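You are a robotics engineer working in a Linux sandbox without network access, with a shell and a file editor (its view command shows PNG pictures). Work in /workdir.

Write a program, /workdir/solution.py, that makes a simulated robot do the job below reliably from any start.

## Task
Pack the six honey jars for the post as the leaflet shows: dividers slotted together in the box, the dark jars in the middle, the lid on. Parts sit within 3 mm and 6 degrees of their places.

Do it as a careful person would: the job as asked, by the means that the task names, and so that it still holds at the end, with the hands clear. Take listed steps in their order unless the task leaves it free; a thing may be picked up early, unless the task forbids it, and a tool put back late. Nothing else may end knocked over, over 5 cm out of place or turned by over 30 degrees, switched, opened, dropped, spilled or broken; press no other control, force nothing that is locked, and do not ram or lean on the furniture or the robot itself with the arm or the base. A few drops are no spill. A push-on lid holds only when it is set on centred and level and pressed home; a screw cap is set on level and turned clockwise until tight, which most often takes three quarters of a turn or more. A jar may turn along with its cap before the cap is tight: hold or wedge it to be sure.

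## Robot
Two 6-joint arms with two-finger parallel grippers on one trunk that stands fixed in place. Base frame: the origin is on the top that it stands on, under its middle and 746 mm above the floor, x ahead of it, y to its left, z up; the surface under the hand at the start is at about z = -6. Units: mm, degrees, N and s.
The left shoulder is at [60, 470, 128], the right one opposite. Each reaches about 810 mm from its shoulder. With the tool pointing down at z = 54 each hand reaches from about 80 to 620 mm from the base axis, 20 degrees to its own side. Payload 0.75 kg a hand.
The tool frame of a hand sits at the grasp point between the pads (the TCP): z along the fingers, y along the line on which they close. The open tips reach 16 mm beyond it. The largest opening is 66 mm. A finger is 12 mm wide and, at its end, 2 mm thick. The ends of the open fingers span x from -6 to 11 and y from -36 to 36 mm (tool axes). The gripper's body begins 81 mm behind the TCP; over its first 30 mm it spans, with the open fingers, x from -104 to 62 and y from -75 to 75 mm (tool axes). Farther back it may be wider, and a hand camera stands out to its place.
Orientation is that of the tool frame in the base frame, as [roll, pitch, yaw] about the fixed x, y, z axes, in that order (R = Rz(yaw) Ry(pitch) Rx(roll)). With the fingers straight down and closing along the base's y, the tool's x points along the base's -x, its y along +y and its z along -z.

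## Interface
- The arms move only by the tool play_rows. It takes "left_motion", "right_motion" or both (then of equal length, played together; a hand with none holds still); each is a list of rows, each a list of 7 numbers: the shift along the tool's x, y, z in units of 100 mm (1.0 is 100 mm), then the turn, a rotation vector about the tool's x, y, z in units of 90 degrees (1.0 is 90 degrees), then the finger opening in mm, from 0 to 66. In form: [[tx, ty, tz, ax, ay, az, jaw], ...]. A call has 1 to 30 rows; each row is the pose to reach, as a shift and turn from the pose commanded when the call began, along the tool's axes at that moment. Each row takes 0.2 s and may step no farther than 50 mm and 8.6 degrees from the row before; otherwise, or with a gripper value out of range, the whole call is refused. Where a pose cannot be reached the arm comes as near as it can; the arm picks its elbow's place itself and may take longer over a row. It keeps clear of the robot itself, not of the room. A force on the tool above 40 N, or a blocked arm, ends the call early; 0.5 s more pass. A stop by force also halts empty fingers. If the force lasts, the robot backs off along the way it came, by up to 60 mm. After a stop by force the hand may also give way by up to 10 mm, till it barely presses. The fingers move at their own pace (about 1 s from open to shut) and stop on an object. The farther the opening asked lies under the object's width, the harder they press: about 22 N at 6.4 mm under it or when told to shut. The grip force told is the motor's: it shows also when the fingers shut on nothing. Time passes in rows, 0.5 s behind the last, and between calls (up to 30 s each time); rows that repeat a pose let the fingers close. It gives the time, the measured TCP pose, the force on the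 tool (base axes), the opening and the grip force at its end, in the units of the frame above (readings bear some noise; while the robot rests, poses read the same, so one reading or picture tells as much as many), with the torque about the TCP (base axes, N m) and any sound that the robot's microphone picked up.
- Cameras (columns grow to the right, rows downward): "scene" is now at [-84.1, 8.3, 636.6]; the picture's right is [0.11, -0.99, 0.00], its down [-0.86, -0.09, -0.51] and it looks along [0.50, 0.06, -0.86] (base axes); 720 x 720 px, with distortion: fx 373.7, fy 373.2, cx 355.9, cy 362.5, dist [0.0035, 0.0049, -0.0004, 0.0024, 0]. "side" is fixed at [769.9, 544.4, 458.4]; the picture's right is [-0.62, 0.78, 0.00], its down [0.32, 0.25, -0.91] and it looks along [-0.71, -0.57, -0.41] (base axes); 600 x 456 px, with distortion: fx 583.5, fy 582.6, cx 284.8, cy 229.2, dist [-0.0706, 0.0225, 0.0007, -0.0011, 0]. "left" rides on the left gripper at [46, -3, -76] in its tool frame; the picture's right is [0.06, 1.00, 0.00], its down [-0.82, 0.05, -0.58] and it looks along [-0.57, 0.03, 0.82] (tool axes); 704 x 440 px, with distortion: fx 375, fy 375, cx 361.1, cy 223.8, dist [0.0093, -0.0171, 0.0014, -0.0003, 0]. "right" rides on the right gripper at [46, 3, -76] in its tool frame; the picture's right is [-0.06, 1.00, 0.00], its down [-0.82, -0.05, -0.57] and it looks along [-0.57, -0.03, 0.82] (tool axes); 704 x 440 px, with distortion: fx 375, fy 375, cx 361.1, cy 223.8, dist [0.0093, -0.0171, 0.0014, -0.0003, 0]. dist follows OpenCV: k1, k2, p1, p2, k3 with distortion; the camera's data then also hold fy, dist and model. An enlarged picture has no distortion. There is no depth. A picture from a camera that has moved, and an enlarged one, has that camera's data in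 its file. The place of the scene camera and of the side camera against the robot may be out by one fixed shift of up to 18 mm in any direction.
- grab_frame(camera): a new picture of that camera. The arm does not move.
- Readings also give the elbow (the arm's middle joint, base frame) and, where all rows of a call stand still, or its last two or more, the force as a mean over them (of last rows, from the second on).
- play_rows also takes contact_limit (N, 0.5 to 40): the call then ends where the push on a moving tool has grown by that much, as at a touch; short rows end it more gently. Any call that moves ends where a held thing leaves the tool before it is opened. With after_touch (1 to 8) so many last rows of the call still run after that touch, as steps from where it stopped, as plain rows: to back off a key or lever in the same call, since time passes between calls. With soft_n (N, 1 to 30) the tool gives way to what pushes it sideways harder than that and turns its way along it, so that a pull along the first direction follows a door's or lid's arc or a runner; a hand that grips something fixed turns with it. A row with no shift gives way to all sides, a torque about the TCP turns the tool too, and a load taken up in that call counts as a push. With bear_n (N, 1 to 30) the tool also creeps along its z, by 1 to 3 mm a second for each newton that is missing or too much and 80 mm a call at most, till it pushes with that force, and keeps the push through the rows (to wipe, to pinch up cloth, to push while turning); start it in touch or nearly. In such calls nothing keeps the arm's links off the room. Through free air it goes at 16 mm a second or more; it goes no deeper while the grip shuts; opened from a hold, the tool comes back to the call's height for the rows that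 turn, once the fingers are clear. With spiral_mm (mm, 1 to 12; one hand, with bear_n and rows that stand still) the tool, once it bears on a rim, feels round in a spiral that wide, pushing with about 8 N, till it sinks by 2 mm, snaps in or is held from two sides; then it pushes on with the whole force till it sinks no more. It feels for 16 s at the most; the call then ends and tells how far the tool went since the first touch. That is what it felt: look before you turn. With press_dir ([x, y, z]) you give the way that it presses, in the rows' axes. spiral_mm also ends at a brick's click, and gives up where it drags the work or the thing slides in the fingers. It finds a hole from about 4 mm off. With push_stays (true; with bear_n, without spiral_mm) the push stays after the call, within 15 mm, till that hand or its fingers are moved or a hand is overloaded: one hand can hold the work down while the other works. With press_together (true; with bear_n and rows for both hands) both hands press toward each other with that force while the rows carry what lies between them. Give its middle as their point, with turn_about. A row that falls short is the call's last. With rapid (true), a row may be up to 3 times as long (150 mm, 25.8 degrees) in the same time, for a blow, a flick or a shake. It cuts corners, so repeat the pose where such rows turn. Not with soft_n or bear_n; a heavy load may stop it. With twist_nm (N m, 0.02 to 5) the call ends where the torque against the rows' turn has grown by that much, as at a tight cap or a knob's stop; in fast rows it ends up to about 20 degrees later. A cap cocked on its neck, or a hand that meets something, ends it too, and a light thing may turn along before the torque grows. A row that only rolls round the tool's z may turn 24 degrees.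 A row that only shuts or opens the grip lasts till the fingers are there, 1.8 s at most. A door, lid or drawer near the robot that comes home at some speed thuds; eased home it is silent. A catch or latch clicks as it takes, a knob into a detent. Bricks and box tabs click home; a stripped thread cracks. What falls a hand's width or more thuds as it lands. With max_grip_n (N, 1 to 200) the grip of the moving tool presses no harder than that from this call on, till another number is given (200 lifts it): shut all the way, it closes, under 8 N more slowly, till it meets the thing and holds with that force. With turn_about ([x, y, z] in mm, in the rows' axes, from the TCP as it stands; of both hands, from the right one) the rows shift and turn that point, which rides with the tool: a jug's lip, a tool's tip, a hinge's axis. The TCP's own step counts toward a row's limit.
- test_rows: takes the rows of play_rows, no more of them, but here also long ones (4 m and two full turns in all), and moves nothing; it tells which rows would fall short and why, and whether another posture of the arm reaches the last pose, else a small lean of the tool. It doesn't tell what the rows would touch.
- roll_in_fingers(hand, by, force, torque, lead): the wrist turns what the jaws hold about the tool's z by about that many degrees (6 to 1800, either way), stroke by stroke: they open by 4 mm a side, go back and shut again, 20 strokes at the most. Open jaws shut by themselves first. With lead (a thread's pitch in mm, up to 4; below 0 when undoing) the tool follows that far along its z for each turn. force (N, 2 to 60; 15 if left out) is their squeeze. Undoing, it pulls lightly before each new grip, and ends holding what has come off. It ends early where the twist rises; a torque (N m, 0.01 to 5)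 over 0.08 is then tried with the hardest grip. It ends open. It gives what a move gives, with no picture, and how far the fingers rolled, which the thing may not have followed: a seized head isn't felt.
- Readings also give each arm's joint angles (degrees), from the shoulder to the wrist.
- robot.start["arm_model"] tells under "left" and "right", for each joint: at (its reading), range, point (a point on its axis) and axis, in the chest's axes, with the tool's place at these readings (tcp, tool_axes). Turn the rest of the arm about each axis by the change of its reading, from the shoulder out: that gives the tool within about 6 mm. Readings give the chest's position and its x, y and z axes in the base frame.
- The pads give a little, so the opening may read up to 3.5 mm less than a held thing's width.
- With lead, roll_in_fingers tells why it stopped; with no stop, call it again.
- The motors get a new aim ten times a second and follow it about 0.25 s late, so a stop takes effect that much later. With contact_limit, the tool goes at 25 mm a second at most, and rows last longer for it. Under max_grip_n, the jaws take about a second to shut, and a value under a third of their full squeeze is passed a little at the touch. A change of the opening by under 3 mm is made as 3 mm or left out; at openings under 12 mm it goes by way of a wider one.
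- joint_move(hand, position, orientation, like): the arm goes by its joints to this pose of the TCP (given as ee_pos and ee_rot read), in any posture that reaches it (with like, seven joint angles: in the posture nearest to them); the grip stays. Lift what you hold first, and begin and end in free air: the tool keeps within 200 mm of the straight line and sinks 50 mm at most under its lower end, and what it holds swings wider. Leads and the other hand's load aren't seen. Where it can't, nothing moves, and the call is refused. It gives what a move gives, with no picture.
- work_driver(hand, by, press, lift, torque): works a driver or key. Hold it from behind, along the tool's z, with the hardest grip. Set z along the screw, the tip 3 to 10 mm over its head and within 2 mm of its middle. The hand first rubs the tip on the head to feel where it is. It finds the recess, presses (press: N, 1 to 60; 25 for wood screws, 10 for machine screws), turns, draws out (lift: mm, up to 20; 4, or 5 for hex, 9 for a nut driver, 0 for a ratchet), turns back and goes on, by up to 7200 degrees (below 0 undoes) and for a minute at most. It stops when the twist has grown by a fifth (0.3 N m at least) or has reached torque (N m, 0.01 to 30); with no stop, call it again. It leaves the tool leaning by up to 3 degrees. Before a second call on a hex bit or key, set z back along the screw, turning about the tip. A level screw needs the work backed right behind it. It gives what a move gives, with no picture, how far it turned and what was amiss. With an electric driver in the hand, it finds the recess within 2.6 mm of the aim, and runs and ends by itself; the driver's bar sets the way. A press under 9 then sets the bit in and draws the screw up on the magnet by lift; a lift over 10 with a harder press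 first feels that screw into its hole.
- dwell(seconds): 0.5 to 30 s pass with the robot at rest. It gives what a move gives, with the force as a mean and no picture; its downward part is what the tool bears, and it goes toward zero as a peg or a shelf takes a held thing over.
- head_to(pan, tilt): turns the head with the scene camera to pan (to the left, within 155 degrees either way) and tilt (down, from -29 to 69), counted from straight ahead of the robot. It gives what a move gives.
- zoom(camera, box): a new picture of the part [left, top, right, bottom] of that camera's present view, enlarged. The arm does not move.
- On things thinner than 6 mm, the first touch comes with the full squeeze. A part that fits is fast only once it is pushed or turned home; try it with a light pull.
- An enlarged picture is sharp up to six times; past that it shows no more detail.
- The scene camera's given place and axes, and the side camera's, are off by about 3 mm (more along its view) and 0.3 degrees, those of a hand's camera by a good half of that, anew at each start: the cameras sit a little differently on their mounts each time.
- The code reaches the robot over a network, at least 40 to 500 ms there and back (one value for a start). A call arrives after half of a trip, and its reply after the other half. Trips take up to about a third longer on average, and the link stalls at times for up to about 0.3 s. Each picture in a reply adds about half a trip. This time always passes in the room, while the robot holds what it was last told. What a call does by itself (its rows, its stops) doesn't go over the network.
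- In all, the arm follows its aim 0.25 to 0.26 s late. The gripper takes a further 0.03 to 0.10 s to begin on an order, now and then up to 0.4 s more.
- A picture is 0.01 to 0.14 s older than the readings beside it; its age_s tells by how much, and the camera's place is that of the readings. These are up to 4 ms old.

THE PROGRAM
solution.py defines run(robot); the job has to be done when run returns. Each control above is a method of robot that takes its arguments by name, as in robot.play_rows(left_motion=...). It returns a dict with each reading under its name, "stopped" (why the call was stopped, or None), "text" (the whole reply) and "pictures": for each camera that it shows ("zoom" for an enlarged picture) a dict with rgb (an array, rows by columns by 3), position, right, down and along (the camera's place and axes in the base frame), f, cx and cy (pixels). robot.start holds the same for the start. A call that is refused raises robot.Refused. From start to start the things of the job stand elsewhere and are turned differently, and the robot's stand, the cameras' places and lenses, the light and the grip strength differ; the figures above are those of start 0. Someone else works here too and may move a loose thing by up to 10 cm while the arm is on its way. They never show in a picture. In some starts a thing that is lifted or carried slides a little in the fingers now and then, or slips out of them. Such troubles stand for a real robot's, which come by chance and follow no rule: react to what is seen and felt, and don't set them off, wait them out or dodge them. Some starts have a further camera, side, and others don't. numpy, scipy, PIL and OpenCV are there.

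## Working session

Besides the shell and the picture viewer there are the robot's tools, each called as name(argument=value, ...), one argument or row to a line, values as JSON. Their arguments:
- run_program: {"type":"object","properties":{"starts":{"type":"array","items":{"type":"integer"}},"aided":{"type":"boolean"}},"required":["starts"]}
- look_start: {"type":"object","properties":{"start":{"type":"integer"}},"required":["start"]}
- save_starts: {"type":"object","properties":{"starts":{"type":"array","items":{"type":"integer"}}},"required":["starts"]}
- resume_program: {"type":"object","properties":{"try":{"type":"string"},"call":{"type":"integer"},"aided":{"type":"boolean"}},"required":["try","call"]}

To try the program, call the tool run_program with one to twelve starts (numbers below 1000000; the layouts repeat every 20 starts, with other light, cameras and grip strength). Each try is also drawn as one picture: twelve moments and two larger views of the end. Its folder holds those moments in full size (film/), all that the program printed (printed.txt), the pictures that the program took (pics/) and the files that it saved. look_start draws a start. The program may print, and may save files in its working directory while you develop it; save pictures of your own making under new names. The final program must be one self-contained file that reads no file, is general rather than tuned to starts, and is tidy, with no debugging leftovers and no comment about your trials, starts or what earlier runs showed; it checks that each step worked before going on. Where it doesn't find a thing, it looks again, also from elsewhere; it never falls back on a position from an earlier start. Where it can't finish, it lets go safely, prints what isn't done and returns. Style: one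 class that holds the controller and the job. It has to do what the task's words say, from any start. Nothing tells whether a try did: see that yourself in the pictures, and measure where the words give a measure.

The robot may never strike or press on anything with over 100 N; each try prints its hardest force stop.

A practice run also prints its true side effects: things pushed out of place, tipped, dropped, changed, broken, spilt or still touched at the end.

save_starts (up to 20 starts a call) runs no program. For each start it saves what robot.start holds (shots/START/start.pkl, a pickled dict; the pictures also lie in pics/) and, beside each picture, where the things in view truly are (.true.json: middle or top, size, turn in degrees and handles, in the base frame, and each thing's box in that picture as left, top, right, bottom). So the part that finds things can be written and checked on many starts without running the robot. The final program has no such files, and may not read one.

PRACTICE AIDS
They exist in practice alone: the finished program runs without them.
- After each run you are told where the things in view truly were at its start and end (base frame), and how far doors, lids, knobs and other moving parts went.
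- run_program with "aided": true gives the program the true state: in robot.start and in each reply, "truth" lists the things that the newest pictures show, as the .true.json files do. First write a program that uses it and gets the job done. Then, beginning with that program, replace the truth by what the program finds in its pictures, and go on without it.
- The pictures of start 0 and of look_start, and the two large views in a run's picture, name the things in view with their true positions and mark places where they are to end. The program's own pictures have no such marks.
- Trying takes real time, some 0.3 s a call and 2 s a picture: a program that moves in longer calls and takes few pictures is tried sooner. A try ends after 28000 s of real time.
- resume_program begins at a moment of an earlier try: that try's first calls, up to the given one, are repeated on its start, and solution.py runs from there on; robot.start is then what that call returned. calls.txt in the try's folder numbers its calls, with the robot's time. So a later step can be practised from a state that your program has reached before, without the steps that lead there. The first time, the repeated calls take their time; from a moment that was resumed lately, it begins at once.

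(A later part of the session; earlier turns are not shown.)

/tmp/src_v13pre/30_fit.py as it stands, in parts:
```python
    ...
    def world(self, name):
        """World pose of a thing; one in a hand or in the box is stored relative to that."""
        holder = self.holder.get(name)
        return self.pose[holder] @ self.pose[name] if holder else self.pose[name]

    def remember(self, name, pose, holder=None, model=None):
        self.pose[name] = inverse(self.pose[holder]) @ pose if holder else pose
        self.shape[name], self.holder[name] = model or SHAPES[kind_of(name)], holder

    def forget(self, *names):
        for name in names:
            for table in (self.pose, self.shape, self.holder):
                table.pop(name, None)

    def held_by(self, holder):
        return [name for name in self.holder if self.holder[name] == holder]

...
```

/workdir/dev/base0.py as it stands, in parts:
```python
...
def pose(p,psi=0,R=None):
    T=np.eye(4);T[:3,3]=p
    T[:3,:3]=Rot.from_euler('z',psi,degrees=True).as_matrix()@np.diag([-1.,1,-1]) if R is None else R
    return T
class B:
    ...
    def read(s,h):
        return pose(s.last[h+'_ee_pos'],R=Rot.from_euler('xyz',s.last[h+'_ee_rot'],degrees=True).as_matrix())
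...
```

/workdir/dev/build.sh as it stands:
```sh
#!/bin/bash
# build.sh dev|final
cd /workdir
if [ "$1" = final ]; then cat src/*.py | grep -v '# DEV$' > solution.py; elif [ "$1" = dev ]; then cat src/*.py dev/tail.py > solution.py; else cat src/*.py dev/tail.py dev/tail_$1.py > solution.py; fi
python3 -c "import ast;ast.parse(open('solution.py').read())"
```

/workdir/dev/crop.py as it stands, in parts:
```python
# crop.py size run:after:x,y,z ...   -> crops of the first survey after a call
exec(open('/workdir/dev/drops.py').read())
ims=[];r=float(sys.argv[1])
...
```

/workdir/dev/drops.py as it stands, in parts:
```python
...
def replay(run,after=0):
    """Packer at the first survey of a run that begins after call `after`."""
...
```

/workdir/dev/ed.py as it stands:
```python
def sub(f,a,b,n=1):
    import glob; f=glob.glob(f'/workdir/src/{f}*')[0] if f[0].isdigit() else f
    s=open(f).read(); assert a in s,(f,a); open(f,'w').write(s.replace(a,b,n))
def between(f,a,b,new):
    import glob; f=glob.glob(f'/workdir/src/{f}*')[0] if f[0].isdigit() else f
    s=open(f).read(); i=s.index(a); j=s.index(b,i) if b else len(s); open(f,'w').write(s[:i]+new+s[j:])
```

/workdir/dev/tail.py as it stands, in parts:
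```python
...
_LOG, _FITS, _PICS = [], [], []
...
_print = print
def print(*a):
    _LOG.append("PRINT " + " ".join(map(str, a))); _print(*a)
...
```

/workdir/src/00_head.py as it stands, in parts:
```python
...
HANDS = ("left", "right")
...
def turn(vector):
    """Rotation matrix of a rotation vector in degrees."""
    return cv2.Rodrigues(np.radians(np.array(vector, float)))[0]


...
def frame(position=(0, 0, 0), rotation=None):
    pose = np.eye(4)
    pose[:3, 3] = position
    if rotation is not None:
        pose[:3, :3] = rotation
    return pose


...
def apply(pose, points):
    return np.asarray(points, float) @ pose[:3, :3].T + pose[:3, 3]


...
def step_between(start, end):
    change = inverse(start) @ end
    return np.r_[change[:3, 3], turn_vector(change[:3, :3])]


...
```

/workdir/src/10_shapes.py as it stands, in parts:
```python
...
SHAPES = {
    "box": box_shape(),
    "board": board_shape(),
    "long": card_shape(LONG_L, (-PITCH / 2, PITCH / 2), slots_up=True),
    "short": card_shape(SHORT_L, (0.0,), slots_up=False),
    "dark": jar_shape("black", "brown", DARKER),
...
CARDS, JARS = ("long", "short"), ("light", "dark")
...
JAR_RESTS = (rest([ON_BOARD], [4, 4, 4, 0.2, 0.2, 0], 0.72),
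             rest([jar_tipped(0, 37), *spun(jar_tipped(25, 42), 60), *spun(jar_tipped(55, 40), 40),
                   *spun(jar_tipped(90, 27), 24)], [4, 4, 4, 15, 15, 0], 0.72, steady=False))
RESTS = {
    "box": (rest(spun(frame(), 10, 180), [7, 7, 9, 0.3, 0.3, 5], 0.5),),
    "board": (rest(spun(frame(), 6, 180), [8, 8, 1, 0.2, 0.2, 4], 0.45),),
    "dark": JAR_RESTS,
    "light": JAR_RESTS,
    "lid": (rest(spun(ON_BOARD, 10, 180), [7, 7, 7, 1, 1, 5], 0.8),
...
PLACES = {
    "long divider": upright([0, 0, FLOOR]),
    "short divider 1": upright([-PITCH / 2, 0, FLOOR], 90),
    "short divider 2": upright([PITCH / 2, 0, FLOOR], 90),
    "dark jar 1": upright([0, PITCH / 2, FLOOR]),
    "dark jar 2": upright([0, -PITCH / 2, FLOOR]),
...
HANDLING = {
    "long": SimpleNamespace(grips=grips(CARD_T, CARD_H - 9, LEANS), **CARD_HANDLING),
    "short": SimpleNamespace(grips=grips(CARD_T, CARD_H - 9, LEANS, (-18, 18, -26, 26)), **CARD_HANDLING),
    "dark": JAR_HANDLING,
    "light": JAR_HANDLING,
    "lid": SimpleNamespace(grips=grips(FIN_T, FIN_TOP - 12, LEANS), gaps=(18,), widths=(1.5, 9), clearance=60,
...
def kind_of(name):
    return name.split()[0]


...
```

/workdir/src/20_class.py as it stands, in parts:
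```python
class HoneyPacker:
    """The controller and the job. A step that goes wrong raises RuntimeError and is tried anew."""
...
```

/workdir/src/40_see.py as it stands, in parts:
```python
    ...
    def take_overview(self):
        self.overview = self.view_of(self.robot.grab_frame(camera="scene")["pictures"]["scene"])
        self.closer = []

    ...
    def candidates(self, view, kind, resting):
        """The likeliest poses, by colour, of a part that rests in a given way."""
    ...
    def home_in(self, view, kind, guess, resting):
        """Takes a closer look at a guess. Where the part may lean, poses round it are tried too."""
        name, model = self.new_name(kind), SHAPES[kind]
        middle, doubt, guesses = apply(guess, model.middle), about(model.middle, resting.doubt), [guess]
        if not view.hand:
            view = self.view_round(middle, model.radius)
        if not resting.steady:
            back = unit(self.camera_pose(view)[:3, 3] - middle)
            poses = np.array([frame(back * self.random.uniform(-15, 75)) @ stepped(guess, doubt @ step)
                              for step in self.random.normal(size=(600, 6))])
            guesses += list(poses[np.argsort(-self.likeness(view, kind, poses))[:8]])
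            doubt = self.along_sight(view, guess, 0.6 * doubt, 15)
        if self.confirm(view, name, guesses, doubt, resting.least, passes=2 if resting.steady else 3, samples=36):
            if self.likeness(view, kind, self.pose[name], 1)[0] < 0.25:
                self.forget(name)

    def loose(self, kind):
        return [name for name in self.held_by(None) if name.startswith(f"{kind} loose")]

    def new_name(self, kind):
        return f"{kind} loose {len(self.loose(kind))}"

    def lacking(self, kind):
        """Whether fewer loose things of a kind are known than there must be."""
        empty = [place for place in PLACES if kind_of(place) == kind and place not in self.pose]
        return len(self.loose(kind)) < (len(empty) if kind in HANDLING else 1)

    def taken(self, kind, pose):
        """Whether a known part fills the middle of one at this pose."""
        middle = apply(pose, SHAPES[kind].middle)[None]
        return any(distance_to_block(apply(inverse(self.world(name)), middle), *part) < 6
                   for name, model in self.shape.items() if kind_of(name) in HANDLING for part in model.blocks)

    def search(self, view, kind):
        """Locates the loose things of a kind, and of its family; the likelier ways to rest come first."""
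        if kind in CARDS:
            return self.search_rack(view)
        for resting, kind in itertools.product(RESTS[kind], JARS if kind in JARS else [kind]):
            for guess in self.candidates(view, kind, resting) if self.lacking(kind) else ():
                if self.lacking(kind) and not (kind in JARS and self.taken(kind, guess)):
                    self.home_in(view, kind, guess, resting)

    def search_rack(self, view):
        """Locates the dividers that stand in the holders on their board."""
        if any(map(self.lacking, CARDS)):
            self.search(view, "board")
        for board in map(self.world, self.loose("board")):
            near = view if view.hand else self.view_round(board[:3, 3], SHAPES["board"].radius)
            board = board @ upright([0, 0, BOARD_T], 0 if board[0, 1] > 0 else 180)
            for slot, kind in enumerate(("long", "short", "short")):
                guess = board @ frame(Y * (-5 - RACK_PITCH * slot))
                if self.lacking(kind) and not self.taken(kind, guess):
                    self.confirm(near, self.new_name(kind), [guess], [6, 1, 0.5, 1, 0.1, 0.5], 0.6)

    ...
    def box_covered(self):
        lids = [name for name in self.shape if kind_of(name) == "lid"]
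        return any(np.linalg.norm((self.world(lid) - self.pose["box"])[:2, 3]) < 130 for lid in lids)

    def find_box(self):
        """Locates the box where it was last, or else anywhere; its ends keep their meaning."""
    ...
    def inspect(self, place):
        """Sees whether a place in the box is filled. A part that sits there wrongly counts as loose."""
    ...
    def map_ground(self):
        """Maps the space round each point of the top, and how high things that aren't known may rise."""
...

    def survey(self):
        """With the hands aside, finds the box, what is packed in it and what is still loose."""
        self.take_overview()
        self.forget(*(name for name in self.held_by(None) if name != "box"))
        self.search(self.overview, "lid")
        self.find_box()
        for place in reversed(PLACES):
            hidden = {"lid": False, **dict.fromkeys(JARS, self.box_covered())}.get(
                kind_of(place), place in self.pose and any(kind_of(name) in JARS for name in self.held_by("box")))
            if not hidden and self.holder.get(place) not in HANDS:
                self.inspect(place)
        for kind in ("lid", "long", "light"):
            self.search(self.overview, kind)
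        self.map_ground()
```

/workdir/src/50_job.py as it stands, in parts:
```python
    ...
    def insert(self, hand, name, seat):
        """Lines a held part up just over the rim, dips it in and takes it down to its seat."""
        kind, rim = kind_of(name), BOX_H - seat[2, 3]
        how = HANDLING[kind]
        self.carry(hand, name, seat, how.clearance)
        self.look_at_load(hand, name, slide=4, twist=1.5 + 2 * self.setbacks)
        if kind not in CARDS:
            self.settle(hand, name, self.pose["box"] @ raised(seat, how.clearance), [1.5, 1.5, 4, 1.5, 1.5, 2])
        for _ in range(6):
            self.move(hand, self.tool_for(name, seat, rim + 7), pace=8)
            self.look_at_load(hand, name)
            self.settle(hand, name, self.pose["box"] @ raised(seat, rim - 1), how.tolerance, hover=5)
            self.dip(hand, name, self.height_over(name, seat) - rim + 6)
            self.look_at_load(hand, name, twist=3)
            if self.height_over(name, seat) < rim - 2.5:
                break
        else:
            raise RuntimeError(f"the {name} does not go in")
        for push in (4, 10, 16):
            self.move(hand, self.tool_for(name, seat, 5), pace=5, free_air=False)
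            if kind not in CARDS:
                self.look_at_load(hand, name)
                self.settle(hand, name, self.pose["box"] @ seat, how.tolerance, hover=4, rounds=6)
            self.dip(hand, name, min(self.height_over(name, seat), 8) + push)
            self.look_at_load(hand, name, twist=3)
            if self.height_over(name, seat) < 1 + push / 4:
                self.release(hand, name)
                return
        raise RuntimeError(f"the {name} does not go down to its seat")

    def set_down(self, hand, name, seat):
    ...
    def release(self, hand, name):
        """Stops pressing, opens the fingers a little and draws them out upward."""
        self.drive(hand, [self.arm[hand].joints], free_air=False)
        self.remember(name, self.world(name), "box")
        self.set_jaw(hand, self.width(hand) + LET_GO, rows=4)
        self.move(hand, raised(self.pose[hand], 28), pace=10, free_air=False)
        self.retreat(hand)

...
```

```bash
cd /workdir; cat > dev/t27.py <<'EOF'
exec(open('/workdir/dev/drops.py').read())
for run in sys.argv[1:]:
    run,_,n=run.partition(':');P=replay(run,int(n or 0));L=[]
    HoneyPacker.log=lambda s,*a:L.append(a)
    b=P.pose['box']
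    if not n:
        P.forget('box');P.level=0;P.search(P.overview,'box');e=[step_between(b,P.pose[x])[:3].round().tolist() for x in P.loose('box')];P.forget(*P.loose('box'));P.remember('box',b);P.level=b[2,3]
    for k in('lid','long','light'):P.search(P.overview,k)
    def f(k): 
        A=[a for a in L if a[1]==k][:4 if k=='dark' else 5 if k=='light' else 2]
        return k[:3]+' '+' '.join(f"{a[4]*100:.0f}"+('' if any(np.linalg.norm((apply(P.pose[x],SHAPES[k].middle)-a[2])[:2])<22 for x in P.shape if kind_of(x)==k) else 'x') for a in A)
    print(run[4:],[k for k in HANDLING if P.lacking(k)] or '','' if e else 'NOBOX',*map(f,('box','board','lid','light','dark')),flush=True)
EOF
export OMP_NUM_THREADS=1 OPENBLAS_NUM_THREADS=1; python3 dev/t27.py $(cd runs; ls -d 011*) 015_start4{1,2,3,4} 015_start45:195 015_start42:470 > /tmp/a.txt 2>&1 & python3 dev/t27.py $(cd runs; ls -d 012* 014*) >/tmp/b.txt 2>&1; wait; cat /tmp/a.txt /tmp/b.txt
```

```text
start1 ['dark', 'light']  box 73 51x boa 64 44x lid 88 54x lig 64x 64x 60x 56x 61x dar 83x 50x 27x 25x
start10 ['dark', 'light']  box 75 49x boa 60 35x lid 77 52x lig 72x 65x 63x 54x 74x dar 72x 71x 29x 24x
start11 ['dark', 'light']  box 67 51x boa 62 38x lid 83 54x lig 66x 63x 61x 55x 70x dar 84x 70x 26x 25x
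start12 ['dark', 'light']  box 82 50x boa 61 37x lid 88 53x lig 60x 60x 57x 48x 64x dar 78x 54x 23x 23x
start13 ['dark', 'light']  box 87 52x boa 59 37x lid 82 59x lig 71x 69x 61x 54x 72x dar 81x 69x 26x 24x
start3 ['dark', 'light']  box 69 51x boa 60 40x lid 82 51x lig 62x 52x 48x 47x 57x dar 76x 53x 25x 24x
start4 ['dark', 'light']  box 72 50x boa 58 37x lid 77 57x lig 61x 60x 57x 53x 63x dar 63x 47x 27x 25x
start5 ['dark', 'light']  box 69 51x boa 61 38x lid 79 52x lig 62x 56x 49x 44x 65x dar 78 69x 23x 23x
start8 ['dark', 'light']  box 70 51x boa 65 44x lid 76 59x lig 64x 52x 51x 42x 64x dar 76x 29x 27x 26x
start9 ['dark', 'light']  box 71 49x boa 56 35x lid 85 53x lig 69x 63x 61x 51x 66x dar 45x 43x 22x 22x
start41   box 72 52x boa 64 38x lid 81 54x lig 73 73 71 67 dar 83 57 29x 25x
start42   box 76 53x boa 57 47x lid 87 52x lig 72 70 64 62 dar 73 73 24x 23x
start43   box 87 50x boa 60 40x lid 84 51x lig 66 59 50 41 dar 84 49 26x 21x
start44   box 65 49x boa 52 39x lid 78 52x lig 69 64 63 62 dar 63 59 24x 23x
start45   box  boa  lid 79 52x lig 59 58 50 41 dar 32x 25x 22x 22x
start42   box  boa  lid 89 51x lig 30x 27x 22x 18 12x dar 
start14 ['dark', 'light']  box 73 50x boa 57 42x lid 81 54x lig 64x 61x 59x 56x 68x dar 82x 49x 27x 25x
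start15 ['dark', 'light']  box 64 50x boa 62 42x lid 83 52x lig 59x 52x 50x 47x 63x dar 67x 50 25x 22x
start16 ['dark', 'light']  box 60 50x boa 52 38x lid 87 52x lig 54x 44x 42x 38x 52x dar 73x 43x 24x 23x
start17 ['dark', 'light']  box 78 51x boa 63 37x lid 81 53x lig 62x 60x 49x 48x 64x dar 78x 65x 26x 24x
start18 ['dark', 'light']  box 83 50x boa 59 37x lid 89 53x lig 69x 56x 48 43x 67x dar 70x 59x 27x 23x
start19 ['dark', 'light']  box 59 51x boa 55 43x lid 79 56x lig 57x 54x 50x 49x 63x dar 77x 74x 29x 28x
start20 ['dark', 'light']  box 61 51x boa 54 39x lid 86 52x lig 45x 45x 40x 35x 53x dar 45x 37x 24x 23x
start21 ['dark', 'light']  box 75 50x boa 60 42x lid 80 53x lig 59x 56x 55x 51x 63x dar 74x 57x 27x 26x
start23 ['dark', 'light']  box 81 51x boa 55 42x lid 84 52x lig 54x 47x 45x 45x 57x dar 80x 38x 22x 20x
start24 ['dark', 'light']  box 68 49x boa 56 36x lid 78 56x lig 68x 64x 59x 46x 70x dar 62x 52x 28x 24x
start28 ['dark', 'light']  box 65 52x boa 63 44x lid 75 60x lig 69x 57x 57x 49x 64x dar 75x 28x 27x 26x
start32 ['dark', 'light']  box 77 50x boa 62 43x lid 89 59x lig 69x 68x 59x 58x 67x dar 82x 62x 26x 23x
start26   box 64 50x boa 48 34x lid 82 51x lig 62 61 44 39 dar 68 25x 24x 22x
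start27   box 75 51x boa 64 45x lid 78 56x lig 73 72 72 65 dar 73 71 25x 24x
start28   box 65 52x boa 63 44x lid 74 60x lig 69 57 57 49 dar 75 33 28x 28x
start6   box 63 49x boa 54 36x lid 84 53x lig 61 50 40 39 dar 62 26x 24x 22x
```

```bash
cd /workdir; python3 - <<'EOF'
exec(open('/workdir/dev/ed.py').read())
between('40','''        for resting, kind in itertools.product(RESTS''','    def search_rack','''        for resting, kind in itertools.product(RESTS[kind], JARS if kind in JARS else [kind]):
            for guess in self.candidates(view, kind, resting) if self.lacking(kind) else ():
                self.home_in(view, kind, guess, resting)

''')
sub('40','''        name, model = self.new_name(kind), SHAPES[kind]
''','''        if not self.lacking(kind) or (kind in JARS and self.taken(kind, guess)):
            return
        name, model = self.new_name(kind), SHAPES[kind]
''')
between('40','    def survey(self)',None,'''    def concealed(self, place):
        """Whether a place is out of the scene camera's sight: a cell under the lid, a divider among jars."""
        if kind_of(place) in CARDS:
            return place in self.pose and any(kind_of(name) in JARS for name in self.held_by("box"))
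        return kind_of(place) in JARS and self.box_covered()

    def survey(self):
        """With the hands aside, finds the box, what is packed in it and what is still loose."""
        self.take_overview()
        jars = [(kind, self.pose[name]) for kind in JARS for name in self.loose(kind)]
        self.forget(*(name for name in self.held_by(None) if name != "box"))
        self.search(self.overview, "lid")
        self.find_box()
        for place in reversed(PLACES):
            if not self.concealed(place) and self.holder.get(place) not in HANDS:
                self.inspect(place)
        for kind, pose in jars:
            self.home_in(self.overview, kind, pose, JAR_RESTS[0])
        for kind in ("lid", "long", "light"):
            self.search(self.overview, kind)
        self.map_ground()

''')
sub('50','''        self.release(hand, name)
        self.forget(name)
''','''        self.release(hand, name)
        self.remember(self.new_name(kind_of(name)), self.world(name))
        self.forget(name)
''')
EOF
cat > dev/tail_move.py <<'EOF'

_pick, _insert = HoneyPacker.pick, HoneyPacker.insert
def _shove(self, name, key, p):
    if not hasattr(self, '_rng'):
        self._rng = np.random.default_rng(int(abs(self.robot.start['left_ee_pos'][0]) * 1000 + self.robot.start['pictures']['scene']['f'] * 100)); self._did = set()
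    if key in self._did: return
    self._did.add(key)
    if self._rng.uniform() > p: return
    d, a, yaw = 6 * 15 ** self._rng.uniform(), self._rng.uniform(0, 360), self._rng.normal() * 6
    self.pose[name] = frame(turn(Z * a) @ X * d) @ frame(self.pose[name][:3, 3], turn(Z * yaw) @ self.pose[name][:3, :3])
    self.log(f"SHOVE {key} {d:.0f} {a:.0f} {yaw:.0f}")
def _pick2(self, hand, name, grip, opening, place):
    _shove(self, name, place, 0.4); return _pick(self, hand, name, grip, opening, place)
def _insert2(self, hand, name, seat):
    _shove(self, 'box', 'box@' + name, 0.4); return _insert(self, hand, name, seat)
HoneyPacker.pick, HoneyPacker.insert = _pick2, _insert2
def print(*a):
    _LOG.append("PRINT " + " ".join(map(str, a)))
    if 'Setback' not in a[0]: _print(*a)
EOF
dev/build.sh move
```

```text
(no output)
```

run_program(
  starts=[50,51,52,53,54],
  aided=true,
)

```text
start 50: the program ran to its end; ended at 693 s after 463 calls; force stops 0; side effects: none; picture: runs/016_start50/film.png
truly, at the start (base frame, mm): honey gift box middle [239.0, 17.0, 11.0], turned -156.0 degrees; long card divider middle [294.0, 232.0, 17.0], turned -95.0 degrees; short card divider middle [194.0, 241.0, 17.0], turned -95.0 degrees; short card divider middle [244.0, 237.0, 17.0], turned -95.0 degrees; green box lid middle [381.0, 225.0, 38.0], turned -95.0 degrees; light honey jar middle [253.0, -168.0, 32.0], turned 17.0 degrees; light honey jar middle [195.0, -258.0, 32.0], turned 97.0 degrees; light honey jar middle [348.0, -158.0, 32.0], turned 97.0 degrees; light honey jar middle [276.0, -248.0, 32.0], turned 97.0 degrees; dark honey jar middle [185.0, -176.0, 32.0], turned 97.0 degrees; dark honey jar middle [368.0, -277.0, 32.0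], turned 1.0 degrees; honey pack leaflet middle [558.0, 11.0, 124.0], turned -95.0 degrees; divider board middle [299.0, 232.0, 1.0], turned -95.0 degrees; jar board middle [271.0, -208.0, -5.0], turned -83.0 degrees; small orange t-shirt middle [490.0, -418.0, 26.0], its own corners (two of the hem, then the upper outer ends) [[479.0, -461.0, -7.0], [464.0, -409.0, -7.0], [490.0, -302.0, -8.0], [544.0, -462.0, -8.0]], the middle of its top edge [493.0, -388.0, 47.0], 18% lying open
truly, at the end (base frame, mm): honey gift box middle [238.0, 18.0, 11.0], turned -156.0 degrees; long card divider middle [238.0, 18.0, 13.0], turned -156.0 degrees; short card divider middle [261.0, 29.0, 13.0], turned -66.0 degrees; short card divider middle [214.0, 8.0, 13.0], turned -66.0 degrees; green box lid middle [238.0, 16.0, 54.0], turned -156.0 degrees; light honey jar middle [295.0, 15.0, 28.0], turned 27.0 degrees; light honey jar middle [202.0, -26.0, 28.0], turned 106.0 degrees; light honey jar middle [275.0, 63.0, 28.0], turned 122.0 degrees; light honey jar middle [180.0, 20.0, 28.0], turned 123.0 degrees; dark honey jar middle [227.0, 41.0, 28.0], turned 106.0 degrees; dark honey jar middle [248.0, -6.0, 28.0], turned 39.0 degrees; jar board middle [271.0, -208.0, -5.0], turned -83.0 degrees; divider board middle [299.0, 232.0, 1.0], turned -95.0 degrees; small orange t-shirt middle [490.0, -418.0, 26.0], its own corners (two of the hem, then the upper outer ends) [[479.0, -461.0, -7.0], [464.0, -409.0, -7.0], [490.0, -302.0, -8.0], [544.0, -462.0, -8.0]], the middle of its top edge [493.0, -388.0, 47.0], 18% lying open
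truly, parts that move: right window handle turns from 0 (shut) to 90 (open) degrees: 0 at the start, 0 to 0 on the way, 0 at the end
The jars are packed and the lid is on.
real 816 cpu 79

start 51: the program ran to its end; ended at 603 s after 525 calls; force stops 0; side effects: none; picture: runs/016_start51/film.png
truly, at the start (base frame, mm): honey gift box middle [254.0, 59.0, 11.0], turned -88.0 degrees; long card divider middle [251.0, 287.0, 17.0], turned -77.0 degrees; short card divider middle [154.0, 265.0, 17.0], turned -77.0 degrees; short card divider middle [203.0, 276.0, 17.0], turned -77.0 degrees; green box lid middle [335.0, 322.0, 37.0], turned -81.0 degrees; light honey jar middle [293.0, -121.0, 32.0], turned 107.0 degrees; light honey jar middle [238.0, -223.0, 32.0], turned 107.0 degrees; light honey jar middle [371.0, -97.0, 32.0], turned 107.0 degrees; light honey jar middle [317.0, -199.0, 32.0], turned 107.0 degrees; dark honey jar middle [214.0, -145.0, 32.0], turned 107.0 degrees; dark honey jar middle [398.0, -195.0, 32.0], turned -50.0 degrees; jar board middle [305.0, -160.0, -5.0], turned -73.0 degrees; honey pack leaflet middle [550.0, 71.0, 123.0], turned -87.0 degrees; divider board middle [256.0, 289.0, 1.0], turned -77.0 degrees; small orange t-shirt middle [543.0, -337.0, 25.0], its own corners (two of the hem, then the upper outer ends) [[548.0, -293.0, -8.0], [570.0, -342.0, -8.0], [559.0, -452.0, -8.0], [483.0, -301.0, -8.0]], the middle of its top edge [544.0, -367.0, 47.0], 18% lying open
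truly, at the end (base frame, mm): honey gift box middle [253.0, 63.0, 11.0], turned -88.0 degrees; long card divider middle [253.0, 63.0, 13.0], turned -88.0 degrees; short card divider middle [252.0, 88.0, 13.0], turned 2.0 degrees; short card divider middle [254.0, 37.0, 13.0], turned 2.0 degrees; green box lid middle [254.0, 62.0, 53.0], turned -88.0 degrees; light honey jar middle [280.0, 10.0, 28.0], turned 95.0 degrees; light honey jar middle [278.0, 115.0, 28.0], turned -144.0 degrees; light honey jar middle [227.0, 113.0, 28.0], turned 164.0 degrees; light honey jar middle [230.0, 11.0, 28.0], turned 124.0 degrees; dark honey jar middle [280.0, 64.0, 28.0], turned 93.0 degrees; dark honey jar middle [228.0, 61.0, 28.0], turned -18.0 degrees; divider board middle [256.0, 289.0, 1.0], turned -77.0 degrees; jar board middle [305.0, -160.0, -5.0], turned -73.0 degrees; small orange t-shirt middle [543.0, -337.0, 25.0], its own corners (two of the hem, then the upper outer ends) [[548.0, -293.0, -8.0], [570.0, -342.0, -8.0], [559.0, -452.0, -8.0], [483.0, -301.0, -8.0]], the middle of its top edge [544.0, -367.0, 47.0], 18% lying open
The jars are packed and the lid is on.
real 800 cpu 92

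start 52: the program ran to its end; ended at 604 s after 526 calls; force stops 0; side effects: none; picture: runs/016_start52/film.png
truly, at the start (base frame, mm): honey gift box middle [221.0, 30.0, 16.0], turned 21.0 degrees; long card divider middle [268.0, 260.0, 22.0], turned -89.0 degrees; short card divider middle [168.0, 258.0, 22.0], turned -89.0 degrees; short card divider middle [218.0, 259.0, 22.0], turned -89.0 degrees; green box lid middle [356.0, 261.0, 42.0], turned -89.0 degrees; light honey jar middle [269.0, -167.0, 37.0], turned 88.0 degrees; light honey jar middle [184.0, -247.0, 37.0], turned 88.0 degrees; light honey jar middle [351.0, -170.0, 37.0], turned 88.0 degrees; light honey jar middle [266.0, -249.0, 37.0], turned 88.0 degrees; dark honey jar middle [187.0, -151.0, 37.0], turned -31.0 degrees; dark honey jar middle [365.0, -273.0, 37.0], turned 101.0 degrees; honey pack leaflet middle [534.0, 26.0, 128.0], turned -91.0 degrees; jar board middle [268.0, -208.0, 0.0], turned -92.0 degrees; divider board middle [273.0, 260.0, 6.0], turned -89.0 degrees; small orange t-shirt middle [498.0, -401.0, 30.0], its own corners (two of the hem, then the upper outer ends) [[506.0, -357.0, -3.0], [525.0, -408.0, -3.0], [506.0, -517.0, -3.0], [441.0, -360.0, -4.0]], the middle of its top edge [497.0, -431.0, 52.0], 18% lying open
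truly, at the end (base frame, mm): honey gift box middle [221.0, 32.0, 15.0], turned 21.0 degrees; long card divider middle [220.0, 33.0, 17.0], turned 21.0 degrees; short card divider middle [245.0, 42.0, 17.0], turned -69.0 degrees; short card divider middle [197.0, 23.0, 17.0], turned -69.0 degrees; green box lid middle [221.0, 32.0, 58.0], turned 21.0 degrees; light honey jar middle [260.0, 76.0, 32.0], turned 140.0 degrees; light honey jar middle [163.0, 38.0, 32.0], turned 110.0 degrees; light honey jar middle [182.0, -10.0, 32.0], turned 109.0 degrees; light honey jar middle [279.0, 27.0, 32.0], turned 110.0 degrees; dark honey jar middle [229.0, 8.0, 32.0], turned -25.0 degrees; dark honey jar middle [211.0, 56.0, 32.0], turned 137.0 degrees; divider board middle [273.0, 260.0, 6.0], turned -89.0 degrees; jar board middle [268.0, -208.0, 0.0], turned -92.0 degrees; small orange t-shirt middle [498.0, -401.0, 30.0], its own corners (two of the hem, then the upper outer ends) [[506.0, -357.0, -3.0], [525.0, -408.0, -3.0], [506.0, -517.0, -3.0], [441.0, -360.0, -4.0]], the middle of its top edge [497.0, -431.0, 52.0], 18% lying open
The jars are packed and the lid is on.
real 808 cpu 100

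start 53: the program ran to its end; ended at 553 s after 446 calls; force stops 0; side effects: none; picture: runs/016_start53/film.png
truly, at the start (base frame, mm): honey gift box middle [216.0, -11.0, 19.0], turned -128.0 degrees; long card divider middle [252.0, 281.0, 25.0], turned -82.0 degrees; short card divider middle [153.0, 267.0, 25.0], turned -82.0 degrees; short card divider middle [202.0, 274.0, 25.0], turned -82.0 degrees; green box lid middle [339.0, 293.0, 46.0], turned -82.0 degrees; light honey jar middle [262.0, -184.0, 40.0], turned 84.0 degrees; light honey jar middle [172.0, -258.0, 40.0], turned 84.0 degrees; light honey jar middle [343.0, -193.0, 40.0], turned 84.0 degrees; light honey jar middle [254.0, -266.0, 40.0], turned 84.0 degrees; dark honey jar middle [180.0, -176.0, 40.0], turned 84.0 degrees; dark honey jar middle [335.0, -274.0, 40.0], turned 84.0 degrees; honey pack leaflet middle [525.0, 19.0, 132.0], turned -94.0 degrees; jar board middle [258.0, -225.0, 3.0], turned -96.0 degrees; divider board middle [257.0, 282.0, 9.0], turned -82.0 degrees; small orange t-shirt middle [468.0, -411.0, 34.0], its own corners (two of the hem, then the upper outer ends) [[458.0, -454.0, 1.0], [442.0, -403.0, 1.0], [466.0, -295.0, 0.0], [523.0, -454.0, 0.0]], the middle of its top edge [470.0, -381.0, 55.0], 18% lying open
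truly, at the end (base frame, mm): honey gift box middle [217.0, -3.0, 19.0], turned -128.0 degrees; long card divider middle [218.0, -3.0, 21.0], turned -128.0 degrees; short card divider middle [233.0, 18.0, 21.0], turned -38.0 degrees; short card divider middle [202.0, -24.0, 21.0], turned -38.0 degrees; green box lid middle [218.0, -6.0, 62.0], turned -128.0 degrees; light honey jar middle [166.0, -28.0, 36.0], turned 107.0 degrees; light honey jar middle [270.0, 21.0, 36.0], turned 107.0 degrees; light honey jar middle [230.0, 53.0, 36.0], turned 106.0 degrees; light honey jar middle [206.0, -60.0, 36.0], turned 122.0 degrees; dark honey jar middle [239.0, -21.0, 36.0], turned 93.0 degrees; dark honey jar middle [197.0, 11.0, 36.0], turned 122.0 degrees; divider board middle [257.0, 282.0, 9.0], turned -82.0 degrees; jar board middle [258.0, -225.0, 3.0], turned -96.0 degrees; small orange t-shirt middle [468.0, -411.0, 34.0], its own corners (two of the hem, then the upper outer ends) [[458.0, -454.0, 1.0], [442.0, -403.0, 1.0], [466.0, -295.0, 0.0], [523.0, -454.0, 0.0]], the middle of its top edge [470.0, -381.0, 55.0], 18% lying open
The jars are packed and the lid is on.
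real 691 cpu 75

start 54: the program ran to its end; ended at 665 s after 401 calls; force stops 0; side effects: none; picture: runs/016_start54/film.png
truly, at the start (base frame, mm): honey gift box middle [232.0, 0.0, 20.0], turned 157.0 degrees; long card divider middle [266.0, 235.0, 26.0], turned -89.0 degrees; short card divider middle [166.0, 233.0, 26.0], turned -89.0 degrees; short card divider middle [216.0, 234.0, 26.0], turned -89.0 degrees; green box lid middle [354.0, 236.0, 46.0], turned -89.0 degrees; light honey jar middle [294.0, -203.0, 41.0], turned 87.0 degrees; light honey jar middle [208.0, -280.0, 41.0], turned 87.0 degrees; light honey jar middle [376.0, -207.0, 41.0], turned 87.0 degrees; light honey jar middle [290.0, -284.0, 41.0], turned 87.0 degrees; dark honey jar middle [212.0, -165.0, 41.0], turned 144.0 degrees; dark honey jar middle [404.0, -305.0, 41.0], turned -42.0 degrees; jar board middle [292.0, -243.0, 4.0], turned -93.0 degrees; honey pack leaflet middle [554.0, 125.0, 132.0], turned -89.0 degrees; divider board middle [271.0, 235.0, 10.0], turned -89.0 degrees; small orange t-shirt middle [545.0, -429.0, 34.0], its own corners (two of the hem, then the upper outer ends) [[539.0, -473.0, 1.0], [517.0, -424.0, 1.0], [531.0, -314.0, 1.0], [603.0, -467.0, 1.0]], the middle of its top edge [544.0, -399.0, 56.0], 18% lying open
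truly, at the end (base frame, mm): honey gift box middle [232.0, 1.0, 20.0], turned 157.0 degrees; long card divider middle [232.0, 2.0, 22.0], turned -23.0 degrees; short card divider middle [208.0, 12.0, 22.0], turned -113.0 degrees; short card divider middle [257.0, -9.0, 22.0], turned -113.0 degrees; green box lid middle [231.0, 0.0, 62.0], turned -23.0 degrees; light honey jar middle [195.0, 47.0, 37.0], turned 154.0 degrees; light honey jar middle [289.0, 5.0, 37.0], turned 138.0 degrees; light honey jar middle [270.0, -43.0, 37.0], turned 138.0 degrees; light honey jar middle [174.0, -4.0, 37.0], turned 152.0 degrees; dark honey jar middle [243.0, 24.0, 37.0], turned 151.0 degrees; dark honey jar middle [222.0, -23.0, 37.0], turned -5.0 degrees; divider board middle [270.0, 235.0, 10.0], turned -89.0 degrees; jar board middle [292.0, -244.0, 4.0], turned -93.0 degrees; small orange t-shirt middle [545.0, -429.0, 34.0], its own corners (two of the hem, then the upper outer ends) [[539.0, -473.0, 1.0], [517.0, -424.0, 1.0], [531.0, -314.0, 1.0], [603.0, -467.0, 1.0]], the middle of its top edge [544.0, -399.0, 56.0], 18% lying open; honey pack leaflet middle [554.0, 125.0, 132.0], turned -89.0 degrees
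truly, parts that move: right window handle turns from 0 (shut) to 90 (open) degrees: 0 at the start, 0 to 0 on the way, 0 at the end
The jars are packed and the lid is on.
real 771 cpu 71
```

```bash
cd /workdir && wc -l src/*.py && cat dev/build.sh
```

```text
  208 src/00_head.py
  256 src/10_shapes.py
   15 src/20_class.py
  235 src/25_arm.py
  168 src/30_fit.py
  317 src/40_see.py
  345 src/50_job.py
 1544 total
#!/bin/bash
# build.sh dev|final
cd /workdir
if [ "$1" = final ]; then cat src/*.py | grep -v '# DEV$' > solution.py; elif [ "$1" = dev ]; then cat src/*.py dev/tail.py > solution.py; else cat src/*.py dev/tail.py dev/tail_$1.py > solution.py; fi
python3 -c "import ast;ast.parse(open('solution.py').read())"
```

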